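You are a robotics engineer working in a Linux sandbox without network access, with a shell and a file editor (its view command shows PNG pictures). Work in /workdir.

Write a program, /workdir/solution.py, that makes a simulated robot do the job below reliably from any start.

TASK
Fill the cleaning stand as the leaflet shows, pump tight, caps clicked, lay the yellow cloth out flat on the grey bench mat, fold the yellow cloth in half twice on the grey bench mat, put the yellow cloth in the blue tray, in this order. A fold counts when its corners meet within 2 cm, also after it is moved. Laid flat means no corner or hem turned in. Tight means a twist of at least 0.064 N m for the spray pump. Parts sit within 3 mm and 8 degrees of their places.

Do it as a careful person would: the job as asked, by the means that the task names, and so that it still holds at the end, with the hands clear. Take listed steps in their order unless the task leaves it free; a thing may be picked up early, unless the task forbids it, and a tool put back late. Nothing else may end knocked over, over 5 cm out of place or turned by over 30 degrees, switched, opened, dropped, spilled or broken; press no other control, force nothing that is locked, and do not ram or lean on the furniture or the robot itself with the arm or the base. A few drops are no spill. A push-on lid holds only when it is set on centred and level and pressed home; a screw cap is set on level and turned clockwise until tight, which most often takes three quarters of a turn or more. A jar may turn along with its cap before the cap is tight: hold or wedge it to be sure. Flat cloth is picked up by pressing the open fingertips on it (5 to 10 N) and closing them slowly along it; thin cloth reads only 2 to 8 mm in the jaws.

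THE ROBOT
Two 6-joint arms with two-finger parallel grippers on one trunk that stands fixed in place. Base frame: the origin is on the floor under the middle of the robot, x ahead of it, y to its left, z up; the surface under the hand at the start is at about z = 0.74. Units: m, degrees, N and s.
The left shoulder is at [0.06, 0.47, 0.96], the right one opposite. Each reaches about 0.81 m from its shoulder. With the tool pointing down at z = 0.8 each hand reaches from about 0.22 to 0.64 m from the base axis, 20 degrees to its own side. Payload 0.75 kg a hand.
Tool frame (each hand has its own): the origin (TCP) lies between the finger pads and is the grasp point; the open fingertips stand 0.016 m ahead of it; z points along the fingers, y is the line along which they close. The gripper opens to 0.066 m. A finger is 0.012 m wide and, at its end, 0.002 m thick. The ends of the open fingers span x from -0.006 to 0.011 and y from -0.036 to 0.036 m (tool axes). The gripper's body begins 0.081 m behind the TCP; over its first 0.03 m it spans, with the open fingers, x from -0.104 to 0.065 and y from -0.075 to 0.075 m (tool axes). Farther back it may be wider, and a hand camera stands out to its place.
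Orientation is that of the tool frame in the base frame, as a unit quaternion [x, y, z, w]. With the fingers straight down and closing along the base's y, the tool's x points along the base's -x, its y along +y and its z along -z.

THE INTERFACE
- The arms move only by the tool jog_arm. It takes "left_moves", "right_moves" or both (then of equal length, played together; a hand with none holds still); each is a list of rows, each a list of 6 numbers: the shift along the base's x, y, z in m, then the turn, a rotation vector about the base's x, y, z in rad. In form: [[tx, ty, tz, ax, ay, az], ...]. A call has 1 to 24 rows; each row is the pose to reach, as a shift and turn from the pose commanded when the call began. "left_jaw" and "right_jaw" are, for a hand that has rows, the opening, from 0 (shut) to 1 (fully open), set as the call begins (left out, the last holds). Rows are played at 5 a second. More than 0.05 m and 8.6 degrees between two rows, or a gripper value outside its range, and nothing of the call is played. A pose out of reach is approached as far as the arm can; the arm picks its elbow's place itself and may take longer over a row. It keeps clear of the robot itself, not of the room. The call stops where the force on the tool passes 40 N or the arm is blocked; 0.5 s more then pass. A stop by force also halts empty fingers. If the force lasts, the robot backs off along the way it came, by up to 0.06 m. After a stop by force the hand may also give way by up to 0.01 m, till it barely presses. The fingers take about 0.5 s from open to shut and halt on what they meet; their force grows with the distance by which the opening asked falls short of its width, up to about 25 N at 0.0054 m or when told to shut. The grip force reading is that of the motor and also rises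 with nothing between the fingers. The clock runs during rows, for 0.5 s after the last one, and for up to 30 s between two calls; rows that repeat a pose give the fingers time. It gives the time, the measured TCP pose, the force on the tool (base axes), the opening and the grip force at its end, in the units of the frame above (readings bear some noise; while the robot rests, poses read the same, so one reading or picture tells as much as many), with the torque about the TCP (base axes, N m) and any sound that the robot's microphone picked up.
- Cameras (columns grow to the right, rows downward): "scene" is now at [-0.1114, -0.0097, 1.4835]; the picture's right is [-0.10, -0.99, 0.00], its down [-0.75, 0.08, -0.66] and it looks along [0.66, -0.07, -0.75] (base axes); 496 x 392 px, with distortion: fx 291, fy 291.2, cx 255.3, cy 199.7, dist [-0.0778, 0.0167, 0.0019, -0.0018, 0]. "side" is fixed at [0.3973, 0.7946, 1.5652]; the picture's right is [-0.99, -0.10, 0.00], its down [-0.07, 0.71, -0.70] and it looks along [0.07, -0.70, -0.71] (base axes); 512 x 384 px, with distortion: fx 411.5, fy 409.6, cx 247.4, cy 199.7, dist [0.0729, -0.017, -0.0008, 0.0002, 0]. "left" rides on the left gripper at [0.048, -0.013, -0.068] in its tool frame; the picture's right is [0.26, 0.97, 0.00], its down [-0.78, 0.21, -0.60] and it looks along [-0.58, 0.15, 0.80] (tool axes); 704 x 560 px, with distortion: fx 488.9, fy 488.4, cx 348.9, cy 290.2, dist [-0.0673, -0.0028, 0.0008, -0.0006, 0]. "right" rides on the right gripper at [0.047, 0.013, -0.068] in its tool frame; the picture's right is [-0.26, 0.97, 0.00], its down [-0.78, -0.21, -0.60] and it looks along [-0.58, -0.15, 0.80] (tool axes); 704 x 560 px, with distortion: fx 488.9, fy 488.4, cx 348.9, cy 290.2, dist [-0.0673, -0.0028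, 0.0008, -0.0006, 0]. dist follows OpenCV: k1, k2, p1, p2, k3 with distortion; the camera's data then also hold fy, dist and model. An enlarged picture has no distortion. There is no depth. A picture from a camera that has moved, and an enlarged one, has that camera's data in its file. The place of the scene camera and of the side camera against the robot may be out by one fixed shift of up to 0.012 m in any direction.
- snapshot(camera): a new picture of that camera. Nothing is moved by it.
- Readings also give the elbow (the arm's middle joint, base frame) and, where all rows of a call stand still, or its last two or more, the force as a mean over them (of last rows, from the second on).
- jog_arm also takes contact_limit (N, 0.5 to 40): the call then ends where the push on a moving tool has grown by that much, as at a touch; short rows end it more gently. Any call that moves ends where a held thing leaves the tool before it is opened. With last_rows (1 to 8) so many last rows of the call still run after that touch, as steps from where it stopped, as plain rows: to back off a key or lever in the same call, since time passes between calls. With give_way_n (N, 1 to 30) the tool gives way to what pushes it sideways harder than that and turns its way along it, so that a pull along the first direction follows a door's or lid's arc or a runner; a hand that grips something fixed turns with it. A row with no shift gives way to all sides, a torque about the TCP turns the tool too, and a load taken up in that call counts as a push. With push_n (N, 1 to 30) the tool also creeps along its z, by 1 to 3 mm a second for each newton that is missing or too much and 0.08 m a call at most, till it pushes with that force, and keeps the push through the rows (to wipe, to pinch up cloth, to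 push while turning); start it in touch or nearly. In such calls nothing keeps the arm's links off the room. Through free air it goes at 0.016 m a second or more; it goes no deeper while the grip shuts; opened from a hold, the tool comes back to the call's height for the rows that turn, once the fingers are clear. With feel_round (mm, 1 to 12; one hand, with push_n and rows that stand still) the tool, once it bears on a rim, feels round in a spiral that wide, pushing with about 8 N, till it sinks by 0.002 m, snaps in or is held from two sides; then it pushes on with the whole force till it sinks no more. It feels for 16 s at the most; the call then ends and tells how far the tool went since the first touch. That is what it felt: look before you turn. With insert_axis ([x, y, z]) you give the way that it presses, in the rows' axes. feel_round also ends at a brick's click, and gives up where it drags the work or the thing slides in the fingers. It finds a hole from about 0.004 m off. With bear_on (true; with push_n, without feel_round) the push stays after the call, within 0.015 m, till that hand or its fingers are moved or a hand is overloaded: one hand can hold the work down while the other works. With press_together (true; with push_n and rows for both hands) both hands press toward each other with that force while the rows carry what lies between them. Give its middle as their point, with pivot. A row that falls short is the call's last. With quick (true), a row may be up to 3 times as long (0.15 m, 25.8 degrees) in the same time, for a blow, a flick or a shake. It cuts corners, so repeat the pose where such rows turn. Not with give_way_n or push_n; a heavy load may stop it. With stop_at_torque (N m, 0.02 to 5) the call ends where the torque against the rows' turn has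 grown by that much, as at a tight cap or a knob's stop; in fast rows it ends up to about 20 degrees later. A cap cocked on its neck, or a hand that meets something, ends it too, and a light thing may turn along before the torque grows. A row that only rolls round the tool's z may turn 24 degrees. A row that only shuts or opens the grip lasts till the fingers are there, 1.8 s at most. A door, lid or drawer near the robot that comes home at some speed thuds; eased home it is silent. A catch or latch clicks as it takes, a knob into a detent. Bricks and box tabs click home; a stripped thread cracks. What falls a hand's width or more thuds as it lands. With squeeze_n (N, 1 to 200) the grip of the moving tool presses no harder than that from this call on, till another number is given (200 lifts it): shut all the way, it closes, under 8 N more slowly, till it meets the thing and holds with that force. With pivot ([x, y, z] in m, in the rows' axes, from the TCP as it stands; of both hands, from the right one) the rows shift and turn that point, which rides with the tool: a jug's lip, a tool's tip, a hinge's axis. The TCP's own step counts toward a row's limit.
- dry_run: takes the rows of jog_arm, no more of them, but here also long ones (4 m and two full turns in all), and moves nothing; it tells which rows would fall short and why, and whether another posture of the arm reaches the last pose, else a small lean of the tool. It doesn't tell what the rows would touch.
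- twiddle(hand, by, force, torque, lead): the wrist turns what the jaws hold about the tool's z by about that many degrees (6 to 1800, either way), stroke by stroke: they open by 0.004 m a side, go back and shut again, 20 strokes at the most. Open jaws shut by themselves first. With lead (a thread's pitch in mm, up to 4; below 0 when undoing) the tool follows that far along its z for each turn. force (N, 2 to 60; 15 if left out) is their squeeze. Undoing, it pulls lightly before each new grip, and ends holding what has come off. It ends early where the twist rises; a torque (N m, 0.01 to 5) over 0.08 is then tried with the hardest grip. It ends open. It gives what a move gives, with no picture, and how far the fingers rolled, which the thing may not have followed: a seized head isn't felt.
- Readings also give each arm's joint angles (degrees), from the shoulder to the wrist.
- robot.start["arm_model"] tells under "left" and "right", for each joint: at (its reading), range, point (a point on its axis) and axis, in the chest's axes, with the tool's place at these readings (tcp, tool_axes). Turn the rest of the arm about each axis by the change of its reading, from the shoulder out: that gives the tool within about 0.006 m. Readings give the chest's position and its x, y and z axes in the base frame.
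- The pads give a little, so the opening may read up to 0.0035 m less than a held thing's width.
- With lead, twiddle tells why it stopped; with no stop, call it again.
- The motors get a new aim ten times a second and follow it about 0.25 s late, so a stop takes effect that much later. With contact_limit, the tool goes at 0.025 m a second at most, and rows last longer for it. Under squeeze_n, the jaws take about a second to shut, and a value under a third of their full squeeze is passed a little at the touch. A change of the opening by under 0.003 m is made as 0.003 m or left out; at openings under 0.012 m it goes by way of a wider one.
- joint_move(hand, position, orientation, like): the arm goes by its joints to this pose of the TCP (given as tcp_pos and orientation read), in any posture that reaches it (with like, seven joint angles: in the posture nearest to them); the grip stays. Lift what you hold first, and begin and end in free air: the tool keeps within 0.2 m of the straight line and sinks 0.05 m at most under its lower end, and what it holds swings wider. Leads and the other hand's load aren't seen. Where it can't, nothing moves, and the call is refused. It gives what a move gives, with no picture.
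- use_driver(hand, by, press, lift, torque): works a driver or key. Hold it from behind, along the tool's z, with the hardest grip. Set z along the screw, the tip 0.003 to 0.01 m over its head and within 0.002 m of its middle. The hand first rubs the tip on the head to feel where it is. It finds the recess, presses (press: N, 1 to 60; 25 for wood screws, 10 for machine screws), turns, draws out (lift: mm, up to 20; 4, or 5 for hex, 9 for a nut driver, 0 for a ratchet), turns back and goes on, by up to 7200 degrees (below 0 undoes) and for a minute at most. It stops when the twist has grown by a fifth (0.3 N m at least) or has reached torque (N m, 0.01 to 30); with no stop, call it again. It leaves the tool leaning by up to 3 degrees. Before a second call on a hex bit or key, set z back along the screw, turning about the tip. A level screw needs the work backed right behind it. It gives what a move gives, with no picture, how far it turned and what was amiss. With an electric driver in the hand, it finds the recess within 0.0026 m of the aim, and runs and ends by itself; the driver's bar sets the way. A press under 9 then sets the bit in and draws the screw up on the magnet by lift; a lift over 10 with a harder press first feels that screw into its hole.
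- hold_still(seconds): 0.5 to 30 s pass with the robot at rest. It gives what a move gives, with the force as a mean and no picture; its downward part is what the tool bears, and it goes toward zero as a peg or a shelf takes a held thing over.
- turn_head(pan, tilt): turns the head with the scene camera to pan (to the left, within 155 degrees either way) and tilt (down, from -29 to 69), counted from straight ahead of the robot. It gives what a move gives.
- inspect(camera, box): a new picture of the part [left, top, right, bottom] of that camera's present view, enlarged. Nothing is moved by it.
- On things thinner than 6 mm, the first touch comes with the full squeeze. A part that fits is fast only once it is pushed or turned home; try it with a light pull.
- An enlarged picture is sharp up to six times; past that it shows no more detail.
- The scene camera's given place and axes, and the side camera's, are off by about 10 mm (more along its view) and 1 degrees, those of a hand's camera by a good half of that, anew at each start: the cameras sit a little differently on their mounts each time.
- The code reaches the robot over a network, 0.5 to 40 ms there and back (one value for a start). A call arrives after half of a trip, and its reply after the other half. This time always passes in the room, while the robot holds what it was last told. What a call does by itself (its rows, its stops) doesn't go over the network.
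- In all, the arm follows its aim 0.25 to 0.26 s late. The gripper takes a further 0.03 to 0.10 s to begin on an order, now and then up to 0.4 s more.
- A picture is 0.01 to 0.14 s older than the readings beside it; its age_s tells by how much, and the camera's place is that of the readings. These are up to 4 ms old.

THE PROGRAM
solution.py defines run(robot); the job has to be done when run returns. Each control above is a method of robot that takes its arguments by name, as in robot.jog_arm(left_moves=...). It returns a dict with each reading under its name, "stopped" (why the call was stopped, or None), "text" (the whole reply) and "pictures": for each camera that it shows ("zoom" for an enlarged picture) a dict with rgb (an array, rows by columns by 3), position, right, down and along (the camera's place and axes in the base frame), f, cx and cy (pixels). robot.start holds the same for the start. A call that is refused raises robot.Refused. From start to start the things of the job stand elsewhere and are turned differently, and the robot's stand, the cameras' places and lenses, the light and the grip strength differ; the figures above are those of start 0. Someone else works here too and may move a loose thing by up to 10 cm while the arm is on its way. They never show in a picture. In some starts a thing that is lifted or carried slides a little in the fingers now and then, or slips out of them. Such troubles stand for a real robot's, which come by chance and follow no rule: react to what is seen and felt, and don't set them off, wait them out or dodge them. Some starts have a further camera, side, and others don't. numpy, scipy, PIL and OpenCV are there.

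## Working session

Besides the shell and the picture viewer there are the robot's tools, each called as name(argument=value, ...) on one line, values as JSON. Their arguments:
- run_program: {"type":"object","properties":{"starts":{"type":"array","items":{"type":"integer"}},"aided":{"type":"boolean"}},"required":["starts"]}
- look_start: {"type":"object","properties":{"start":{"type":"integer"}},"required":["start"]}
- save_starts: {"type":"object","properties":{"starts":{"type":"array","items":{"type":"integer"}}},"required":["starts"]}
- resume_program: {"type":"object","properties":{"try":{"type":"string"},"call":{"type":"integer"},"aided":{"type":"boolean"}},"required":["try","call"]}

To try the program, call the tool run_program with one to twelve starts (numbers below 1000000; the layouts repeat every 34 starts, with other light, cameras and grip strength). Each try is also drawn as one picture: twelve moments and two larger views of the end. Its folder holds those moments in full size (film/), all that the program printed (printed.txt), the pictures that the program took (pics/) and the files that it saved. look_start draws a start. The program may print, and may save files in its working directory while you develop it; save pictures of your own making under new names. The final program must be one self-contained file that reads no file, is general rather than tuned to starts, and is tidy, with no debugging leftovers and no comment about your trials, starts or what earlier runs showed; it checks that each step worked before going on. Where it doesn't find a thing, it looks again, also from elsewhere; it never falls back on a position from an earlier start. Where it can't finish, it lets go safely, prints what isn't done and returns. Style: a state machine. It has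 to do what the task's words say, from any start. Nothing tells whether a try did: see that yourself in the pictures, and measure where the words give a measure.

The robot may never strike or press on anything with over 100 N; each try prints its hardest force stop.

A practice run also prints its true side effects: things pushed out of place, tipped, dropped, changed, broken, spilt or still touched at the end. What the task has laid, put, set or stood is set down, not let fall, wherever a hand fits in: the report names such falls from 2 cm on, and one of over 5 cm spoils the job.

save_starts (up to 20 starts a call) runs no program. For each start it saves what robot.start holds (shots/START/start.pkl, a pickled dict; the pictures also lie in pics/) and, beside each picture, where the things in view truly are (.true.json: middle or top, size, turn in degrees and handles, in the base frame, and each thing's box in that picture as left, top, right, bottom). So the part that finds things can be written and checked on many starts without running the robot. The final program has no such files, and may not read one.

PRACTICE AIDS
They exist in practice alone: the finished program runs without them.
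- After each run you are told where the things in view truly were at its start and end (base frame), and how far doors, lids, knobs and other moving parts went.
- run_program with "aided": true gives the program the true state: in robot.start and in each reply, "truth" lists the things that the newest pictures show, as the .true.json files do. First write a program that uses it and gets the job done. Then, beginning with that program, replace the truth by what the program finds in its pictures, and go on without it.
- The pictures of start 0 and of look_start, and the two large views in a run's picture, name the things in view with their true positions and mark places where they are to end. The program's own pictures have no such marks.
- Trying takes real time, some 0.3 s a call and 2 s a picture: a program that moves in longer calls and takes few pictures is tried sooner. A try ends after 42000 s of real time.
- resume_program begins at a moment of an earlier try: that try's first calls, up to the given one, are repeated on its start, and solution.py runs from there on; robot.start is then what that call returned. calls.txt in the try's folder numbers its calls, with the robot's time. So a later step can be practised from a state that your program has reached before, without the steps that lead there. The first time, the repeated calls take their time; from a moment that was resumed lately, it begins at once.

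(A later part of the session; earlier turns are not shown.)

```bash
cd /workdir; sed -n 420,660p parts/p85_cloth.py
```

```text
            self.holding = ["right"]
            self.park(["left"])
            self.sweep([self.posed({"right": pinches["right"]}, {"right": tip}, turning) for tip in place + TRAIL])
            return -AHEAD
        half, waypoints = self.half_gap() - 0.001, None
        sewn = fresh and half > 0.121 and all(self.cell.arms[hand].width < 0.0061 for hand in HANDS)
        if sewn and rot_z(turning)[0] @ (pinches["left"].inward + pinches["right"].inward) > 0:
            with suppress(Trouble):
                waypoints = self.plan_lay_toward(pinches, place, half, turning)
        way, waypoints = (-AHEAD, waypoints) if waypoints else (AHEAD, self.plan_lay_away(pinches, place, half, turning))
        note("  lay", way[0], sewn, [(w["left"] * TIP).p[0] - place[0] for w in (waypoints[0], waypoints[-1])])
        self.sweep(waypoints[:1], 0.025)
        self.cell.grip(dict.fromkeys(HANDS, 0), 3)
        self.sweep(waypoints[1:], 0.015)
        probe("laid")
        return way


# ---------------------------------------------------------------- folding the cloth and putting it away

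# For a fold of so many layers: the bite, how far from the corner it is taken, and how far outside the hem the finger starts.
FOLD_PINCH = {1: (BITE, BESIDE, 0.008), 2: (0.054, 0.024, 0.005)}
FLAP_LOSS = {1: 0.004, 2: 0.01}  # by how much the hem lands short of where it was pinched
LEVEL_RUN = {1: 0.028, 2: 0.005}  # the held side comes down at 45 degrees, and is drawn level for this last stretch
HIGHEST_HOLD, FLAP_LEAN, TWO_LAYERS = 0.145, 10 * DEG, 0.0052
# The second fold takes more length from the outer layer than from the inner one. The first fold is made with its upper
# layer that far ahead, so that both ends of the strip share the difference; the second one aims that far to the right.
LEAD = {1: 0.0105, 2: 0.004}
STACK_BITE = 0.052


def folding_way(ends, layers):
    """The way in which the held side goes to meet these ends: to the right for the first fold, ahead for the second."""
    return np.cross(UP, unit(ends[1] - ends[0])) * (-1 if layers == 1 else 1)


class Folder(Spreader):
    """Folds the flat cloth corner to corner, and lays the folded cloth in the tray."""

    def __init__(self, bench):
        super().__init__(bench)
        self.open_sides = [-LEFT, AHEAD]

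    def near_pinches(self, quad, layers, ends=None):
        """Pinches for both hands by the corners of the quad's near side."""
        along, (bite, beside, gap) = unit(quad[1] - quad[0]), FOLD_PINCH[layers]
        pinches = {hand: Pinch(corner + along * SIDE[hand] * beside, np.cross(UP, along), bite, layers, gap)
                   for hand, corner in zip(HANDS, quad)}
        self.plan_pinches(pinches, 15, ends)
        for hand, pinch in pinches.items():
            pinch.beside = SIDE[hand] * beside
        return pinches

    def strip_places(self):
        """The corners of strips that the first fold may leave, pointing ahead, the handiest first."""
        places, near, tray = [], self.near_edge(), self.bench.things["tray"]
        for x, y, skew in itertools.product({near, max(near, 0.28), max(near, 0.295)}, np.arange(-0.15, 0.05, 0.01),
                                            np.arange(-24, 1, 6) * DEG):
            ahead, left = heading(skew) * CLOTH_SIDE, heading(skew + np.pi / 2) * CLOTH_SIDE / 2
            corner = np.array([x + left[0] / 2, y, TABLE]) - left / 2
            covered = patch(corner - 0.25 * left, ahead, 1.3 * left)
            if tray.distance(covered + UP * 0.01).min() > 0.003:
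                cost = self.crowding(covered) + 4 * abs(y + 0.06) + 0.8 * abs(skew) - 20 * x
                places.append((cost, corner + np.array([left, 0 * left, ahead, ahead + left])))
        return [quad for _, quad in sorted(places, key=lambda place: place[0])]

    def half_lay(self, pinches, ends, turning):
        """The way on which a hanging cloth is laid down sideways to its middle, beginning with its hem at these ends."""
        along, half = unit(ends[1] - ends[0]), length(pinches["left"].spot - pinches["right"].spot) / 2
        line = ((-0.045, HANGING + 0.045), (-0.045, HANGING + 0.002), (-0.017, HANGING - 0.01), (0.045, HANGING - 0.04),
                (0.15, 0.118))
        return [self.posed(pinches, {hand: ends.mean(0) + np.cross(UP, along) * back + UP * z - along * SIDE[hand] * half * 0.99
                                     for hand in HANDS}, turning) for back, z in line]

    def plan_first_fold(self, quad):
        """Pinches on the near hem, the way on which the far half is then laid down sideways, and where it ends."""
        for strip in self.strip_places()[:40]:
            ends, along = strip[1:3], unit(strip[2] - strip[1])
            turning = wrap(bearing(along) - bearing(quad[1] - quad[0]))
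            with suppress(Trouble):
                self.plan_second_fold(strip - AHEAD * 0.01)
                pinches = self.near_pinches(quad, 1, {hand: (end, turning) for hand, end in zip(HANDS, ends)})
                self.short_of(pinches, ends + AHEAD * 0.005, 0, 0)
                spots = np.array([pinch.spot for pinch in pinches.values()])
                half, above = (spots[0] - spots[1]) / 2, ends.mean(0) - np.cross(UP, along) * 0.045
                rise = [spots.mean(0) + AHEAD * x + UP * z for x, z in ((0.04, 0.13), (0.11, HANGING + 0.03))]
                stations = [(middle, 0) for middle in rise] + [
                    (at_height(rise[1] + (above - rise[1]) * share, TABLE + HANGING + 0.045), share) for share in (1 / 3, 2 / 3)]
                waypoints = [self.posed(pinches, {hand: middle + rot_z(turning * share) @ half * SIDE[hand] * 0.99
                                                  for hand in HANDS}, turning * share) for middle, share in stations]
                return pinches, waypoints + self.half_lay(pinches, ends, turning), ends
        raise Trouble("there is no room to fold the cloth")

    def plan_second_fold(self, quad):
        """Pinches on the strip's near end, the way on which they draw it nearer, and where its far end then is."""
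        pinches = self.near_pinches(quad, 2)
        spots, ahead = np.mean([pinch.spot for pinch in pinches.values()], 0), unit(quad[2:].mean(0) - quad[:2].mean(0))
        shift = ahead * min(0.01, self.near_edge() + 0.01 - spots[0])
        landed, lifted = (self.posed(pinches, {hand: pinch.spot + shift + ahead * x + UP * z for hand, pinch in pinches.items()},
                                     lean=lean) for x, z, lean in ((0.18, 0.02, FLAP_LEAN), (0, 0.12, -FLAP_LEAN)))
        return pinches, [lifted], quad[[3, 2]] + shift - ahead * 0.075

    def sight_corner(self, outline, pinch, place, inward):
        """The corner that a pinch belongs to, as the hand's camera sees it; the pinch is moved along with it."""
        (seen,), hems = square_corners([outline], place[None], [inward], 0.025, 0.05)
        note("  corner", hems, (seen - place) * 1e3)
        if hems < 2:
            raise Trouble("the cloth is not where it was")
        pinch.shift(seen - place)
        return seen

    def sight_corners(self, corners, inwards, reach, layers, cameras):
        """Where corners of the part that lies on the table are, as far as these cameras see them."""
        outlines = []
        for camera in cameras:
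            view = self.cell.view(camera, corners if camera == "scene" else None, 0.08)
            with suppress(Trouble):
                outlines.append(Outline(view, layers))
        seen, hems = square_corners(outlines, corners, inwards, reach, 0.04)
        note("  ends", hems, (seen - corners)[:, :2] * 1e3)
        probe("ends", seen)
        return seen

    def take_corners(self, quad, pinches):
        """Take the near side, and note how far from its corners each hand holds it; returns the side's length."""
        along, inward = unit(quad[1] - quad[0]), pinches["left"].inward
        corners = [self.sight_corner(near, pinches[hand], corner, unit(inward + along * SIDE[hand]))
                   for (hand, near), corner in zip(self.peek(pinches).items(), quad)]
        probe("corners", corners)
        self.take(pinches)
        for pinch, corner in zip(pinches.values(), corners):
            pinch.flap, pinch.beside = (pinch.pinned - corner) @ inward, (pinch.pinned - corner) @ along
        note("  flaps", {h: (p.flap * 1e3, p.beside * 1e3, self.cell.arms[h].width * 1e3) for h, p in pinches.items()})
        if pinches["right"].layers == 2 and self.cell.arms["right"].width < TWO_LAYERS:
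            raise Trouble("the fingers have caught one layer only")
        return length(corners[1] - corners[0])

    def short_of(self, pinches, ends, back, drag):
        """Tool poses that far short of those from which the held corners drop onto the ends; higher after a drag."""
        layers, along = pinches["left"].layers, unit(ends[1] - ends[0])
        height = 0.021 + 2 * layers * LAYER + max(back + drag - LEVEL_RUN[layers], 0) * (back > 0)
        tips = {hand: at_height(end + along * (pinch.beside + LEAD[layers])
                                - folding_way(ends, layers) * (pinch.flap - FLAP_LOSS[layers] + back),
                                TABLE + min(height, HIGHEST_HOLD))
                for (hand, pinch), end in zip(pinches.items(), ends)}
        turning = wrap(bearing(np.cross(UP, along)) - bearing(pinches["left"].inward))
        return self.posed(pinches, tips, turning, FLAP_LEAN if layers == 2 else None)

    def draw_over(self, pinches, ends, *backs, drag=0.0):
        self.sweep([self.short_of(pinches, ends, back, drag) for back in backs], 0.013)

    def land_sheet(self, pinches, ends):
        """Draw the held side over the lying half, sighting both of its corners on the way; returns them."""
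        for reach, backs in ((0.07, [0.125]), (0.025, [0.08, 0.05, 0.028, 0.012, 0])):
            along, way = unit(ends[1] - ends[0]), folding_way(ends, 1)
            ends = self.sight_corners(ends, [unit(along - way), unit(-along - way)], reach, 1, ("scene", *HANDS))
            self.draw_over(pinches, ends, *backs)
        return ends

    def land_strip(self, pinches, ends, width):
        """Draw the held end over the lying half, and again where that has been dragged along; returns its ends.

        Only the right end has corners. Close above them, the right hand's camera alone can tell how far ahead they are.
        """
        way = pinches["right"].inward
        left = np.cross(UP, way)

        def sighted(reach, *cameras):
            return self.sight_corners(ends[1:], [unit(left - way)], reach, 2, cameras)[0] - ends[1]

        ends, drag = np.array([ends[1] + left * width, ends[1]]), 0.0
        for reach, backs in ((0.07, [0.11]), (0.025, [0.08, 0.05, 0.028])):
            ends = ends + sighted(reach, "scene", "right")
            self.draw_over(pinches, ends, *backs)
        ends = ends + way * (sighted(0.02, "right") @ way)
        self.draw_over(pinches, ends, 0.012, 0)
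        for _ in range(2):
            dragged = sighted(0.02, "right") @ way
            if dragged < 0.005:
                break
            ends, drag = ends + way * dragged, drag + dragged
            self.draw_over(pinches, ends, 0.04, 0.012, 0, drag=drag)
        return ends

    def fold(self, quad, pinches, waypoints, ends):
        """Take the near side along the waypoints, and lay it down so that the corners meet."""
        layers, self.best_area, self.last_held = pinches["left"].layers, 0.0, []
        note("  FOLD", layers, ends)
        width = self.take_corners(quad, pinches)
        self.sweep(waypoints[:-4], 0.025)
        self.sweep(waypoints[-4:], 0.015)
        ends = self.land_sheet(pinches, ends) if layers == 1 else self.land_strip(pinches, ends, width)
        probe("folded", (pinches, ends))
        self.open_sides[layers - 1] = folding_way(ends, layers)
        self.let_go(self.open_sides[layers - 1])
        probe("released")

    def open_corner(self, quad):
        """The corner of the folded cloth at which its four corners lie."""
        return quad[(quad @ sum(self.open_sides)).argmax()]

    def side_view(self, corner, outward, rise):
        """A picture of a corner from outside, by the right hand's camera."""
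        place = corner + (outward * np.cos(rise) + UP * np.sin(rise)) * 0.085
        for skew in sorted(np.arange(-90, 91, 15) * DEG, key=abs):
            pose = looking_at("right", place, bearing(-outward) + skew, corner)
            if within_reach("right", pose, 20 * DEG) and self.bench.arm_room("right", pose, JAW_SPAN, ["cloth"]) > 0.008:
                self.travel({"right": pose}, JAW_SPAN)
                return self.cell.view("right")
        raise Trouble("the cloth's corners cannot be seen from the side")

    def take_out(self, outline):
        """Bring the folded cloth back to the work place, to be shaken out by one corner."""
        self.move_stack(outline, Pose(self.work_place() + AHEAD * 0.13, np.eye(3)))
        self.best_area, self.vain_hangs = 1.0, 2

    def move_stack(self, outline, goal):
        """Lift the folded cloth by its four corners and lay it down along a diagonal of the goal's axes."""
        quad = outline.quad()
        corner = self.open_corner(quad)
        inward, diagonal = unit(quad.mean(0) - corner), 2 * length(quad.mean(0) - corner)
        way = max((goal.R @ heading(angle * DEG) for angle in range(45, 360, 90)), key=lambda way: -way @ inward)
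        turning = wrap(bearing(-way) - bearing(inward))
        pinch = Pinch(corner, inward, STACK_BITE, 4)
        pinches, hanging = {"right": pinch}, diagonal - STACK_BITE
        self.plan_pinches(pinches, 15, {"right": (goal.p, turning)})
        waypoints = [self.posed(pinches, {"right": pinch.spot + inward * 0.03 + UP * (hanging + 0.05)})]
        line = [(0.125, hanging + 0.04)] + laying_line(0.125, STACK_BITE - 0.01 - diagonal / 2, hanging)
        waypoints += [self.posed(pinches, {"right": goal.p - way * back + UP * (z + 0.016)}, turning) for back, z in line]
        self.sight_corner(self.peek(pinches)["right"], pinch, corner, inward)
        self.take(pinches)
        self.sweep(waypoints[:1], 0.015)
        probe("stack up")
        self.sweep(waypoints[1:2], 0.02)
        self.sweep(waypoints[2:], 0.012)
        probe("stack down")
        self.let_go(way)
        probe("released")
        self.open_sides = [rot_z(turning) @ side for side in self.open_sides]
```

```bash
cd /workdir; cat parts/p90_job.py parts/p80_outline.py
```

```text
# ---------------------------------------------------------------- the state machine

STEPS = [("mount", "spray bottle"), ("mount", "spray pump"), ("tighten", "spray pump"), ("mount", "blue cap"),
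         ("click", "blue cap"), ("mount", "dust brush"), ("mount", "swab tube"), ("mount", "green cap"),
         ("click", "green cap"), ("mount", "dust blower")]
CLOTH_STEPS = ["lay the cloth out flat", "fold the cloth", "fold the cloth again", "put the cloth in the tray"]
MOST_TRIES = {"survey": 3, "mount": 11, "tighten": 14, "click": 3, "spread": 50, "fold": 14, "stow": 5, "recover": 40}


def folds_shown(outline):
    """How many neat folds the cloth has by its outline, or None if it has no neat shape."""
    quad = outline.quad()
    sides, fill = sides_of(quad), outline.area / area_of(quad)
    note("  SHAPE", sides * 1e3, length(quad[:2] - quad[2:]) * 1e3, "fill %.3f area %.3f" % (fill, outline.area / 0.09),
         [round(c.quality, 1) for c in outline.corners])
    short, long = sides[::2], sides[1::2]
    square = all(corner_near([outline], point, unit(quad.mean(0) - point), 0.012, 0.5) is not None for point in quad)
    if square and outline.area > 0.93 * CLOTH_SIDE ** 2 and sides.min() > 0.281 and sides.max() < 0.32:
        return 0
    if fill > 0.9 and long.min() > 0.27 and long.max() < 0.325 and short.min() > 0.12 and short.max() < 0.175:
        return 1
    if fill > 0.88 and sides.min() > 0.115 and sides.max() < 0.185:
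        return 2
    return None


class Job:
    """Each state does one thing, checks it and returns the next state; any trouble leads to recover."""

    def __init__(self, robot):
        self.cell = Cell(robot)
        self.bench = Bench(self.cell)
        self.fitter, self.folder = Fitter(self.bench), Folder(self.bench)
        self.tries, self.fastened = Counter(), set()
        self.name, self.transfer, self.outline = None, None, None
        self.searches, self.folds_made, self.cloth_done = 0, 0, 0
        self.resume = self.survey

    def run(self):
        state = self.survey
        while state:
            try:
                note("STATE", state.__name__, self.name)
                state = state()
            except Exception as trouble:
                probe("error", trouble)
                note(f"Trouble in {state.__name__}: {trouble}.")
                state = self.recover if self.may_try("recover") else self.finish

    def may_try(self, action, name=None):
        self.tries[action, name] += 1
        return self.tries[action, name] <= MOST_TRIES[action]

    def is_done(self, action, name):
        return name in (self.bench.mounted if action == "mount" else self.fastened)

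    def survey(self):
        if not self.may_try("survey"):
            return self.finish
        for hand in HANDS:
            self.cell.anchor(hand, PARKED[hand])
        self.bench.survey()
        probe("survey")
        self.resume = self.choose
        return self.choose

    def choose(self):
        """The first step at the stand that is still to be done and may still be tried."""
        self.fastened &= self.bench.mounted
        for action, name in STEPS:
            ready = self.bench.has_seat(name) if action == "mount" else name in self.bench.mounted
            if ready and not self.is_done(action, name) and self.may_try(action, name):
                self.name = name
                return {"mount": self.fetch, "tighten": self.tighten, "click": self.click}[action]
        return self.review_stand

    def review_stand(self):
        """Go on to the cloth if, with the hands out of the way, all that was mounted still shows in its place."""
        mounted = set(self.bench.mounted)
        self.fitter.park()
        self.bench.refresh()
        if self.bench.mounted == mounted:
            self.resume = self.judge_cloth
        return self.resume

    def fetch(self):
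        """Pick the part up; if that hand cannot mount it so, put it where it can be taken better."""
        fitter, bench = self.fitter, self.bench
        if self.name not in bench.things or self.tries["mount", self.name] % 4 == 0:
            return self.search
        fitter.planner.boldness = ramp(self.tries["mount", self.name], 2, 6)
        self.transfer, direct = fitter.plan(self.name)
        between = self.transfer.place.tool * self.transfer.grip.held
        fitter.pick(self.transfer)
        if direct:
            return self.mount
        fitter.set_down(self.transfer.place.tool, between)
        return self.choose

    def search(self):
        """Look for a missing part with the hands' cameras, over another stretch of the mat each time."""
        self.fitter.park()
        self.bench.forget(self.name)
        self.searches += 1
        self.bench.refresh(self.bench.look_round(self.bench.mat_point(0.26, (0.65, 0.2, 0.45, 0.1)[self.searches % 4])))
        if self.name not in self.bench.things:
            raise Trouble(f"the {self.name} is not in sight")
        return self.choose

    def mount(self):
        fitter, name = self.fitter, self.name
        fitter.carry(self.transfer.place.tool.shifted(UP * (entry_of(name) + 0.025)))
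        seat = fitter.insert(fitter.sight_seat, entry_of(name))
        fitter.let_go(self.transfer.grip.opening(0.009))
        fitter.check_mount(name, seat)
        probe("mounted", name)
        if name.endswith("cap") and "snap" in self.cell.heard:
            self.fastened.add(name)
        return self.choose

    def tighten(self):
        fitter = self.fitter
        stuck, down = fitter.tighten(), fitter.screwed_down()
        note("  screwed", stuck, down * 1e3)
        probe("mounted", self.name)
        if stuck and down > THREAD_TRAVEL:
            self.fastened.add(self.name)
        elif stuck:
            fitter.stuck = 1.0
        return self.choose

    def click(self):
        fitter, name = self.fitter, self.name
        clicked = fitter.press_home(name)
        fitter.check_mount(name, self.bench.seat(name))
        probe("mounted", name)
        if clicked:
            self.fastened.add(name)
        return self.choose

    def judge_cloth(self):
        """Look how far the cloth has got; only folds that were made from the flat count."""
        self.outline = self.folder.look(2 ** self.folds_made)
        probe("judge")
        folds = folds_shown(self.outline)
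        overhangs = not cell_values(self.bench.mat, self.outline.points + AHEAD * 0.012).all()
        if folds is None or folds > self.folds_made or folds == 0 and overhangs and self.tries["spread", None] < 10:
            self.cloth_done = self.folds_made = 0
            return self.spread if self.may_try("spread") else self.finish
        self.cloth_done = folds + 1
        if folds < 2:
            return self.fold if self.may_try("fold") else self.finish
        if np.abs(self.bench.things["tray"].pose.local(self.outline.points)[:, :2]).max() < 0.107:
            self.cloth_done = len(CLOTH_STEPS)
            return self.finish
        return self.stow if self.may_try("stow") else self.finish

    def spread(self):
        if self.bench.things["tray"].distance(self.outline.points).min() < 0.02:
            self.bench.find_again("tray")
        self.folder.open_up(self.outline, boldness=min(0.1 * (self.tries["spread", None] - 1), 0.6))
        return self.judge_cloth

    def fold(self):
        """Make the next fold; a cloth that lies where it cannot be folded is laid out anew."""
        folder, quad = self.folder, self.outline.quad()
        try:
            plan = (folder.plan_first_fold if self.cloth_done == 1 else folder.plan_second_fold)(quad)
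        except Trouble as trouble:
            note("  no plan", trouble)
            return self.spread
        self.folds_made = self.cloth_done
        folder.fold(quad, *plan)
        return self.judge_cloth

    def stow(self):
        self.bench.find_again("tray")
        self.folder.move_stack(self.outline, self.bench.things["tray"].pose)
        return self.judge_cloth

    def let_go_safely(self):
        self.folder.put_down()
        if self.fitter.load:
            self.fitter.put_back()
        for hand in HANDS:
            self.fitter.withdraw(hand)

    def recover(self):
        """Empty the hands, take them out of the way, and look where things are now."""
        self.let_go_safely()
        if self.resume == self.choose:
            self.bench.refresh()
        return self.resume

    def finish(self):
        try:
            self.let_go_safely()
        except Trouble as trouble:
            note(f"The hands are not clear: {trouble}.")
        left = [f"{action} the {name}" for action, name in STEPS if not self.is_done(action, name)]
        left += CLOTH_STEPS[self.cloth_done:]
        note("Not done: " + ", ".join(left) + "." if left else "The job is done.")


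def run(robot):
    Job(robot).run()
# ---------------------------------------------------------------- seeing the cloth

CLOTH_SIDE, LAYER = 0.30, 0.004
HEM_FOOT, LAYER_RISE = 0.002, 0.0058  # the height of the lowest hem's lower edge, and what each layer adds to the top
OUTLINE_STEP = 0.002


def cloth_mask(view):
    """The pixels of the largest yellow patch."""
    redness, blueness, bright = np.moveaxis(tones(view), -1, 0)
    yellow = (blueness < -0.4) & (redness > -0.15) & (redness < 0.1 - 0.22 * blueness) & (bright > -1.8)
    yellow = cv2.morphologyEx(yellow.astype(np.uint8), cv2.MORPH_OPEN, np.ones((3, 3)))
    count, labels, stats, _ = cv2.connectedComponentsWithStats(yellow)
    if count < 2 or stats[1:, cv2.CC_STAT_AREA].max() < 300:
        raise Trouble("the cloth is not in sight")
    return ndimage.binary_fill_holes(labels == 1 + stats[1:, cv2.CC_STAT_AREA].argmax())


class Corner:
    """A corner of the cloth's outline: where it is, the ways along its two edges, and how like a sewn corner it is."""

    def __init__(self, points, shown, index):
        self.index, self.place = index, points[index]
        near, far = (points.take(index + np.array([steps, -steps]), 0, mode="wrap") for steps in (5, 22))
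        self.edges = unit(far - near)
        self.inward = unit(np.cross(UP, self.edges[0] - self.edges[1]))
        tip_angle, angle = angle_between(*(near - self.place)), angle_between(*(far - self.place))
        self.quality = ramp(tip_angle, 140 * DEG, 100 * DEG) * ramp(angle, 135 * DEG, 100 * DEG)
        self.sharpness = ramp(angle, 80 * DEG, 50 * DEG)
        self.quality *= shown.take(index + np.arange(-10, 11), mode="wrap").all()


class Outline:
    """The cloth's outline, anticlockwise, as one picture shows it if the cloth lies so many layers high."""

    def __init__(self, view, layers=1):
        self.view, self.mask = view, cloth_mask(view)
        contours = cv2.findContours(self.mask.astype(np.uint8), cv2.RETR_EXTERNAL, cv2.CHAIN_APPROX_NONE)[0]
        pixels = ndimage.gaussian_filter1d(max(contours, key=len)[:, 0].astype(float), 1.2, 0, mode="wrap")
        foot = view.on_level(pixels, TABLE + HEM_FOOT)
        pixels, foot = (own[::int(np.sign(area_of(foot)))] for own in (pixels, foot))
        slope = (outward_normals(foot, 6) * (foot - view.pose.p)).sum(1) / (view.pose.p[2] - TABLE)
        points = view.on_level(pixels, TABLE + HEM_FOOT + ramp(slope, -0.1, 0.1) * (layers * LAYER_RISE - HEM_FOOT))
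        run = np.r_[0, np.cumsum(length(np.diff(points[:, :2], axis=0)))]
        self.points = np.array([np.interp(np.arange(0, run[-1], OUTLINE_STEP), run, axis) for axis in points.T]).T
        pixels, clear = view.project(self.points), ndimage.distance_transform_cdt(~view.hidden)
        self.shown = view.shows(pixels, 3) & ((view.pick(clear, pixels) * view.pixel_size(self.points) > 0.003) | ~view.hidden.any())
        self.points[:, 2] = TABLE + layers * LAYER
        self.layers, self.area, self.normals = layers, area_of(self.points), outward_normals(self.points, 3)
        bend = sum(self.bends(steps) for steps in (4, 8, 14)) / 3
        peaks = np.flatnonzero((bend == ndimage.maximum_filter1d(bend, 25, mode="wrap")) & (bend > 35 * DEG))
        self.corners = [Corner(self.points, self.shown, index) for index in peaks]

    def bends(self, steps):
        """How far the outline turns left at each point, taken over so many steps either way."""
        before, after = self.points - np.roll(self.points, steps, 0), np.roll(self.points, -steps, 0) - self.points
        return np.arctan2(np.cross(before, after)[:, 2], (before * after).sum(1))

    def run_between(self, first, second):
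        """The length of the outline from one corner on to the other."""
        return (second.index - first.index) % len(self.points) * OUTLINE_STEP

    def quad(self):
        """The four outermost points: near left, near right, far right, far left."""
        skew = cv2.minAreaRect(self.points[:, :2].astype(np.float32))[2]
        skew = ((skew + 45) % 90 - 45) * DEG
        return np.array([self.points[(self.points @ heading(skew + way * DEG)).argmax()] for way in (135, 225, 315, 45)])

    def hem_offset(self, corner, outward, along, reach, extent):
        """How far outside a corner its outermost hem runs, and how far along that way it first shows; or None."""
        off, run = (self.points - corner) @ outward, (self.points - corner) @ along
        on_hem = self.shown & (self.normals @ outward > 0.85) & (np.abs(off) < reach) & (-reach < run) & (run < extent)
        first = run[on_hem].min(initial=extent)
        on_hem &= run < first + 0.01 + 0.01 * self.layers
        return (np.quantile(off[on_hem], 0.8), max(first, 0)) if on_hem.sum() >= 4 else None

    def height_on_ray(self, eye, point):
        """Where the ray from another eye to a point of the table first meets this picture's cloth, from below; or None."""
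        ray = point + np.outer(np.arange(0, 0.07, 0.002), (eye - point) / (eye - point)[2])
        pixels = self.view.project(ray)
        meets = self.view.pick(self.mask, pixels) & self.view.shows(pixels)
        return ray[meets.argmax()] if meets.any() else None


def corner_near(outlines, place, inward, reach, least_quality=0.15):
    """Where the outlines have a corner that opens that way, within reach of the place; or None."""
    found = [corner.place for outline in outlines for corner in outline.corners
             if corner.quality > least_quality and length(corner.place - place) < reach and corner.inward @ inward > 0.8]
    return np.mean(found, 0) if found else None


def square_corners(outlines, guesses, inwards, reach, extent):
    """Square corners where most outlines show their hems, and how many hems do; a pair of corners keeps its distance."""
    own, along = np.eye(len(guesses)), unit(guesses[-1] - guesses[0])[:2]
    ties = np.r_[np.kron(0.01 * own, np.eye(2)), np.kron(np.diff(own, axis=0), [0.4 * along, 0.08 * along[::-1] * [1, -1]])]
    corners, hems = guesses, []
    for span in (reach, min(reach, 0.012)):
        hems = []
        for k, outline, side in itertools.product(range(len(own)), outlines, (-1, 1)):
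            outward, way = rot_z(side * 135 * DEG) @ inwards[k], rot_z(side * 45 * DEG) @ inwards[k]
            hem = outline.hem_offset(corners[k], outward, way, span, extent + span - 0.012)
            if hem:
                hems.append(np.r_[np.kron(own[k], outward[:2]), hem[0]] / (1 + hem[1] / 0.02))
        rows = np.array([*np.pad(ties, [(0, 0), (0, 1)]), *hems])
        shifts = least_squares(lambda x: rows @ np.r_[x, -1] / MM, np.zeros(2 * len(own)), loss="soft_l1", f_scale=1.5).x
        corners = corners + np.pad(shifts.reshape(-1, 2), [(0, 0), (0, 1)])
    return corners, len(hems)


def sides_of(quad):
    """The lengths of the near, right, far and left side."""
    return length(np.roll(quad, -1, 0) - quad)


def area_of(points):
    """The area inside a closed line; below zero where it runs clockwise."""
    return np.cross(points, np.roll(points, -1, 0))[:, 2].sum() / 2


def outward_normals(points, steps):
    return unit(np.cross(np.roll(points, -steps, 0) - np.roll(points, steps, 0), UP))
```

```bash
cd /workdir; cat parts/p75_stand.py
```

```text
# ---------------------------------------------------------------- filling the stand

CLICK_FORCES = range(9, 76, 6)
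COLLAR_GRIP, COLLAR_SQUEEZE = (0.0645, 0.014, 0.002), 16
STROKE_STEP, TURN_BETWEEN_LOOKS = 8 * DEG, 300 * DEG
THREAD_TURNS, THREAD_TRAVEL, BOTTLE_PLAY = 740 * DEG, 0.0035, 0.006
TIGHT_TWIST, STUCK_STROKES = 0.14, 2  # the twist as the wrist reads it, with its own friction
NUDGES = np.array([[0, 0, 0]] * 3 + [[1, 1, 0], [-1, -1, 0], [1, -1, 0], [-1, 1, 0]] * 2) * 1.3 * MM


class Fitter(Mover):
    """Picks the parts up and mounts them."""

    def __init__(self, bench):
        super().__init__(bench)
        self.hand, self.load, self.origin, self.sighted = "left", None, None, None
        self.wedge, self.turned, self.stuck = 8, 0.0, 0.0

    @property
    def arm(self):
        return self.cell.arms[self.hand]

    def use(self, hand):
        self.park(set(HANDS) - {hand})
        self.hand = hand

    def glide(self, *legs):
        """Go straight from pose to pose; each leg is a pose and the length of the rows that lead to it."""
        starts = [self.arm.pose] + [pose for pose, _ in legs]
        self.cell.follow({self.hand: [pose for start, (end, step) in zip(starts, legs)
                                      for pose in straight(self.hand, start, end, step)]})

    def plan(self, name):
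        """The next transfer of a part, and whether it leads to the part's seat."""
        start, end = self.bench.things[name].pose, Pose(self.bench.seat(name).p, np.eye(3))
        direct = self.planner.transfer(name, start, end, entry_of(name))
        if direct and direct.cost < 90 + 30 * self.planner.boldness:
            return direct, True
        relay = self.planner.relay(name, start, end, entry_of(name))
        if not direct and not relay:
            raise Trouble(f"no grip on the {name} is within reach")
        return (relay, False) if relay and (not direct or relay.cost < direct.cost) else (direct, True)

    def hover_over(self, grip, tool, gap):
        """Go near a part with open fingers, and look whether and exactly where it is; returns the tool pose to suit."""
        name = grip.name
        thing = self.bench.things[name]
        before = thing.pose
        self.travel({self.hand: tool * HOVER}, grip.opening(gap))
        views, others = [self.cell.view(self.hand)], self.bench.others(name)
        self.bench.glimpses = views
        found, seated = Thing(thing.shape, before), self.bench.is_by_seat(name)
        edges = fit_edges(found, views, wobble(1.5 * MM, 1.5 * MM, 2 * DEG), others) if seated else home_in(found, views, others)
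        if seated and edges < 0.55:
            found, edges = self.bench.on_seat(name, self.bench.seat(name), views)
        note("  hover", name, edges, before.offset_to(found.pose)[:3] * 1e3)
        if edges < (0.35 if seated else 0.52):
            self.bench.forget(name)
            raise Trouble(f"the {name} is not where it was")
        thing.pose = found.pose
        tool = (found.pose * before.inverse() * tool if is_lying(thing)
                else tool.shifted(found.point(grip.height) - before.world(UP * grip.height)))
        self.check_room(name, tool, -0.002)
        return tool

    def check_room(self, name, tool, least):
        base = [MOUNTS[name][0]] if MOUNTS[name][0] in PARTS else []
        if self.bench.arm_room(self.hand, tool, self.arm.width, [name] + base) < least:
            raise Trouble(f"the {name} needs another grip")

    def reach_round(self, grip, tool):
        """Bring the open fingers round a part."""
        self.glide((tool.toward(tool * HOVER, 0.25), 0.025), (tool, 0.008))
        note("  at", self.arm.pose.offset_to(tool)[:3] * 1e3)
        if length(self.arm.pose.p - tool.p) > 0.007:
            raise Trouble(f"the fingers did not get round the {grip.name}")

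    def close_on(self, grip, squeeze):
        opening, self.cell.heard, self.bench.glimpses = self.arm.width, "", []
        self.cell.grip({self.hand: 0}, 2, squeeze_n=squeeze)
        note("  width", self.arm.width * 1e3, grip.width * 1e3)
        if not 0.65 * grip.width < self.arm.width < grip.width + 0.004:
            self.let_go(opening)
            self.bench.glimpses = [self.cell.view(self.hand)]
            self.bench.forget(grip.name)
            raise Trouble(f"the fingers did not close on the {grip.name}")

    def pick(self, transfer):
        grip = transfer.grip
        self.use(transfer.hand)
        self.reach_round(grip, self.hover_over(grip, transfer.pick.tool, transfer.pick.gap))
        self.close_on(grip, grip.part.squeeze)
        part = self.bench.things.pop(grip.name)
        axis = self.arm.pose.R.T @ part.pose.R[:, 2] * [1, 0, 1]
        middle = self.arm.pose.local(part.point(grip.height)) * [1, 0, 1]
        grip.held = Pose(middle - unit(axis) * grip.height, turn_between(grip.held.R[:, 2], axis) @ grip.held.R)
        self.load, self.origin = grip, part.pose
        self.glide((self.arm.pose.shifted(UP * 0.03), 0.012))
        self.check_hold()

    def has_lost_load(self):
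        return self.arm.width < self.load.width * (0.78 if "left the tool" in self.cell.heard else 0.4)

    def check_hold(self):
        if self.has_lost_load():
            raise Trouble(f"the {self.load.name} has slipped out of the fingers")

    def carry(self, goal):
        self.travel({self.hand: goal}, load=self.load)
        self.check_hold()

    def let_go(self, width):
        """Open the fingers and draw them back."""
        self.cell.grip({self.hand: width}, squeeze_n=200)
        self.load = None
        clear = self.arm.pose * HOVER
        self.glide((self.arm.pose.toward(clear, 0.3), 0.01), (clear, 0.025))
        if not self.arm.anchored:
            self.cell.anchor(self.hand, clear)

    def set_down(self, tool, place):
        """Put the load down at a place on the bench, with the tool about at that pose."""
        def sight():
            self.refit_load([self.cell.view(self.hand)])
            return place

        grip, block = self.load, self.bench.things.get("block")
        if block and block.distance(place.p[None])[0] < 0:
            self.carry(tool.shifted(UP * 0.045))
            self.insert(sight, block.shape.height - HOLE_FLOOR)
        else:
            self.carry(tool.shifted(UP * 0.028))
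            self.glide((self.tool_for(sight()).shifted(-UP * 0.002), 0.007))
        self.let_go(grip.opening(0.012))
        self.bench.things[grip.name] = Thing(grip.part.shape, place)
        if home_in(self.bench.things[grip.name], [self.cell.view(self.hand)], self.bench.others(grip.name)) < 0.45:
            self.bench.forget(grip.name)
            raise Trouble(f"the {grip.name} did not stay where it was put")

    def put_back(self):
        """Put the load down where it was taken, or else on a free spot; if that has failed before, right below the hand."""
        grip, origin, self.origin = self.load, self.origin, None
        if self.has_lost_load():
            self.let_go(grip.opening(0.012))
            self.bench.glimpses = [self.cell.view(self.hand)]
            return
        for place in [origin] + self.planner.free_places(grip.name) if origin else []:
            stance = self.planner.stance(self.hand, grip, place, LEAVING_GAPS, 0.03)
            if stance.tool:
                return self.set_down(stance.tool, place)
        drop = (self.arm.pose * grip.held).world(grip.part.skin)[:, 2].min() - TABLE
        path = straight(self.hand, self.arm.pose, self.arm.pose.shifted(-UP * drop), 0.007)
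        self.cell.play({self.hand: self.arm.aims_along(path)}, contact_limit=20)
        self.let_go(grip.opening(0.012))

    def tool_for(self, place):
        """The tool pose, turned as little as may be, that holds the load's axis on that of the place."""
        held, tool = self.load.held, self.arm.pose
        R = turn_between(tool.R @ held.R[:, 2], place.R[:, 2]) @ tool.R
        return Pose(place.p - R @ held.p, R)

    def refit_load(self, views):
        """Find how the part sits in the fingers now."""
        grip, held, tool, others = self.load, self.load.held, self.arm.pose, self.bench.others()
        thing, pivot = Thing(grip.part.held_shape, tool * held), tool.R @ held.R[:, 2] * grip.height
        x, y, z = tool.R.T
        freedom = twists([x * 1.5 * MM, y * 0.5 * MM, z * 1.5 * MM], [y * 2.5 * DEG, x * 0.7 * DEG, z * 0.7 * DEG], pivot)
        edges = fit_edges(thing, views, freedom, others)
        if edges < 0.6:
            other = Thing(thing.shape, tool * held)
            for step in (2.0, 1.0):
                steps = np.arange(-6, 7)[:, None] * step
                take_best(other, views, grid_of(twists(steps * x * MM), twists(steps * z * MM),
                                                twists(turns=steps * y * 2 * DEG, about=pivot)), others, step * MM)
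            edges, thing = max((edges, thing), (fit_edges(other, views, freedom, others) - 0.03, other), key=lambda pair: pair[0])
        note("  in hand", edges, (tool.inverse() * thing.pose).p * 1e3 - held.p * 1e3,
             angle_between(thing.pose.R[:, 2], tool.R @ held.R[:, 2]) / DEG)
        if edges > 0.42:
            grip.held = tool.inverse() * thing.pose

    def range_load(self, hand_view, head_view):
        """The hand's camera tells poorly how far off the load's foot is; the head's camera may tell it better."""
        tool, others = self.arm.pose, self.bench.others()
        first, second = (Thing(self.load.part.held_shape, tool * self.load.held) for _ in range(2))
        ray = unit(first.pose.p - hand_view.pose.p)
        side = unit(np.cross(ray, first.pose.p - head_view.pose.p))
        steps = np.arange(-5, 6)[:, None] * MM
        take_best(second, [head_view], grid_of(twists(steps * 0.8 * ray), twists(steps * 0.5 * side)), others)
        shares = [fit_edges(thing, [head_view], twists([ray * slack, side * slack / 2]), others, (1.2, 0.9))
                  for thing, slack in ((first, 0.1 * MM), (second, 1.5 * MM))]
        note("  ranged", np.round(shares, 2), (second.pose.p - first.pose.p) * 1e3)
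        if shares[1] > max(0.55, shares[0] + 0.12):
            self.load.held = tool.inverse() * second.pose

    def sight_seat(self):
        """Look at the held part and its seat together; returns the seat as the hand's camera has it."""
        bench, name = self.bench, self.load.name
        base_name = MOUNTS[name][0]
        base = bench.things[base_name]
        rim = seat_of(name, base).p + UP * entry_of(name)
        views = [self.cell.view(self.hand), self.cell.view("scene", rim + UP * 0.02, 0.07)]
        others = bench.others(base_name) + [Thing(PARTS[name].shape, self.arm.pose * self.load.held)]
        if base_name != "stand":
            note("  base", fit_edges(base, views, wobble(0.7 * MM, 0.5 * MM, 1 * DEG), others))
        near = Thing(base.shape, base.pose)
        near_edges = fit_edges(near, views[:1], twists(np.diag([1.5, 1.5, 0.5]) * MM), others)
        far = Thing(base.shape, near.pose)
        far_edges = fit_edges(far, views[1:], twists(views[1].pose.R.T[:2] * 2 * MM), others)
        note("  sight", near_edges, far_edges, (near.pose.p - base.pose.p) * 1e3, (far.pose.p - near.pose.p) * 1e3)
        if base_name == "stand" and max(near_edges, far_edges) < 0.4:
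            raise Trouble("the stand is not where it was")
        if not self.sighted or min(near_edges, far_edges) > 0.6:
            self.sighted = seat_of(name, near), near.pose.p - far.pose.p
        seat, head_error = self.sighted
        views[1].pose = views[1].pose.shifted(head_error)
        self.refit_load(views)
        self.range_load(*views)
        return seat

    def insert(self, sight, entry):
        """Lower the load that deep into the seat that sight returns; where it lands on the rim, lift it and look again.

        A part that lands on the rim tips toward the hole and takes the hand along, which shows the way.
        """
        hint, caught = np.zeros(3), max(entry - 0.0075, 0.003)
        self.cell.heard, self.sighted = "", None
        for nudge in NUDGES:
            seat, width = sight(), self.arm.width
            goal = self.tool_for(Pose(seat.p + nudge + hint, np.eye(3)))
            self.check_room(self.load.name, goal, -0.005)
            self.glide((goal.shifted(UP * (entry + 0.006)), 0.008), (goal.shifted(UP * caught), 0.004))
            off = self.arm.pose.p - goal.p - UP * caught
            note("  caught", off * 1e3)
            hint = unit(at_height(off, 0)) * 1.0 * MM if length(off[:2]) > 2 * MM else hint / 2
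            if off[2] < 1.3 * MM and (length(off[:2]) < 2.8 * MM or off[2] < -2 * MM):
                self.glide((goal.shifted(-UP * 0.0015), 0.005))
                note("  in", goal.offset_to(self.arm.pose)[:3] * 1e3, (self.arm.width - width) * 1e3)
                if self.arm.pose.p[2] < goal.p[2] + 0.006 and self.arm.width > width - 0.002:
                    return seat
            self.glide((goal.shifted(UP * (entry + 0.017)), 0.008))
            self.check_hold()
        raise Trouble(f"the {self.load.name} does not go into its place")

    def press_home(self, name):
        """Press on the cap with the shut fingertips, harder and harder, till it clicks; returns whether it did."""
        cap, R = self.bench.things[name], self.arm.pose.R
        tips = np.concatenate(finger_pieces(0)[:2]) @ R.T
        weights = np.exp((tips[:, 2].min() - tips[:, 2]) / (0.7 * MM))
        touch = Pose(cap.point(cap.shape.height) - weights @ tips / weights.sum(), R)
        self.travel({self.hand: touch.shifted(UP * 0.025)}, 0)
        self.cell.heard = ""
        self.glide((touch.shifted(UP * 0.008), 0.008), (touch.shifted(-UP * 0.001), 0.003))
        rest = self.arm.aim
        for force in CLICK_FORCES:
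            if "snap" not in self.cell.heard and self.arm.anchored and self.arm.force[2] < 33:
                self.cell.play({self.hand: [rest + self.arm.pushing(-UP * force)] * 2})
                note("  press", force, (self.arm.pose.p - touch.p) * 1e3, self.arm.force)
        self.glide((self.arm.pose.shifted(UP * 0.02), 0.008))
        self.let_go(0.04)
        return "snap" in self.cell.heard

    def check_mount(self, name, seat):
        """Look whether the part sits in its place; if it leans or stands proud there, note how."""
        thing, edges = self.bench.on_seat(name, seat, [self.cell.view(self.hand)])
        note("  mounted", name, edges, (thing.pose.p - seat.p) * 1e3, angle_between(thing.pose.R[:, 2], UP) / DEG)
        if edges < 0.4:
            self.bench.forget(name)
            raise Trouble(f"the {name} is not in its place")
        self.bench.things[name] = thing
        if not sits_right(name, thing, seat):
            self.bench.mounted.discard(name)
            raise Trouble(f"the {name} does not sit right")
        if name in HOLES:
            thing.pose.p[2] = seat.p[2]
        self.bench.mounted.add(name)

    def screwing_stroke(self, grip):
        """The longest clockwise run of tool poses over the pump's collar that is clear; they lean where the arm falls short."""
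        collar, runs = self.bench.things["spray pump"].point(grip.height), []
        for lean in range(0, 11, 2):
            leaning = turn(np.cross(UP, unit(at_height(SHOULDER["left"] - collar, 0))) * lean * DEG)
            tools = [Pose(collar, leaning @ rot_z(-yaw)) * UNTURNED.shifted(-UP * grip.height) * grip.held.inverse()
                     for yaw in np.arange(0, 2 * np.pi, STROKE_STEP)]
            clear = [all(within_reach("left", pose, bend * DEG)
                         and self.bench.arm_room("left", pose, grip.opening(0.014), ["spray pump", "spray bottle"]) > 0.003
                         for pose, bend in ((tool, 24), (tool * HOVER, 14))) for tool in tools]
            for fits, run in itertools.groupby(zip(clear * 2, tools * 2), key=lambda pair: pair[0]):
                run = [tool for _, tool in run]
                if fits and len(run) > 7:
                    runs.append((len(run) - 5 * lean, run))
        if not runs:
            raise Trouble("the hand has no room to turn the pump")
        return max(runs, key=lambda run: run[0])[1]

    def wedging(self, q, collar):
        """How the joints have to be led aside at these angles, for one finger to jam the bottle in its hole.

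        The shoulder and the elbow take no part: their friction holds them, and it would swamp the force reading.
        """
        tool, slopes = self.cell.calibration.tool_pose(self.hand, q), jacobian(self.hand, q)[:3]
        side, drift = unit(at_height(tool.R[:, 1], 0)), tool.world(collar) - self.arm.pose.world(collar)
        lead = COMPLIANCE * (self.wedge * side @ slopes) * [1, 0, 0, 1, 1, 0]
        lead[3:5] += np.linalg.lstsq(slopes[:2, 3:5], (side * BOTTLE_PLAY - drift)[:2], rcond=None)[0]
        return lead

    def twist(self, grip, count):
        """Turn the held pump by the wrist, by that many steps or till it sticks; returns how many it made.

        To start the thread, the pump is pressed down, and at first not wedged.
        """
        arm, starting, done, stiff, free = self.arm, not self.turned, 0, 0, False
        rest = arm.aims_along([arm.pose.shifted(-UP * 0.002)])[0] + arm.pushing(-UP * 4) if starting else arm.resting()
        rolls = np.outer(np.arange(count), np.eye(6)[5]) * STROKE_STEP
        aims = [rest + roll + self.wedging(arm.q + roll, grip.held.world(UP * grip.height)) * (ramp(k, 6, 12) if starting else 1)
                for k, roll in enumerate(rolls)]
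        while done < count and stiff < 2:
            rows = aims[done:done + (2 if stiff else 3 if self.stuck else 5)]
            stopped = self.cell.play({self.hand: rows})
            done, self.turned = done + len(rows), self.turned + len(rows) * STROKE_STEP
            if stopped or arm.width < 0.018:
                self.wedge *= 0.85 if stopped and "force" in stopped else 1
                self.shake_off()
                raise Trouble("the stroke was cut short")
            twist = -arm.torque @ forward(self.hand, arm.q).R[:, 2]
            note("  twisted", done, "%.2f" % twist, (arm.pose.p - self.bench.things["spray pump"].point(0.0785)) * 1e3, arm.force, arm.width)
            probe("twist")
            stiff = stiff + 1 if twist > TIGHT_TWIST else 0
            free = free or done > 3 and not stiff
        self.stuck = np.clip(self.stuck + (stiff == 2) - 0.5 * free, 0, STUCK_STROKES - (self.turned < THREAD_TURNS))
        self.cell.play({self.hand: [rest + rolls[done - 1]]})
        return done

    def shake_off(self):
        """Open the fingers as wide as there is room, for the collar may cling to a fingertip."""
        roomy = [width for width in (0.044, 0.048, 0.054)
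                 if self.bench.arm_room(self.hand, self.arm.pose, width, ["spray pump", "spray bottle"]) > 0.001]
        self.cell.grip({self.hand: max(roomy, default=0.04)}, 2, squeeze_n=200)

    def tighten(self):
        """Screw the pump on till stroke after stroke sticks, or it is time to look at it; returns whether they did.

        A stroke that sticks only after some way counts half: the pump may just have come home, or the bottle has turned along.
        """
        self.use("left")
        grip = Grip("spray pump", 0, *COLLAR_GRIP)
        tools = self.screwing_stroke(grip)
        first = self.hover_over(grip, tools[0], 0.014)
        tools, before = [tool.shifted(first.p - tools[0].p) for tool in tools], self.turned
        while True:
            self.reach_round(grip, tools[0])
            self.close_on(grip, COLLAR_SQUEEZE)
            done = self.twist(grip, len(tools))
            self.shake_off()
            if self.stuck >= STUCK_STROKES or self.turned - before > TURN_BETWEEN_LOOKS * (1 + self.stuck):
                self.let_go(grip.opening(0.014))
                return self.stuck >= STUCK_STROKES
            self.cell.grip({self.hand: grip.opening(0.014)})
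            self.cell.follow({self.hand: [tool.toward(tool * HOVER, 0.2) for tool in tools[done - 1::-1]]})

    def screwed_down(self):
        """How far the pump has gone down the bottle's neck."""
        seat = self.bench.seat("spray pump")
        self.check_mount("spray pump", seat)
        return seat.p[2] - self.bench.things["spray pump"].pose.p[2]
```

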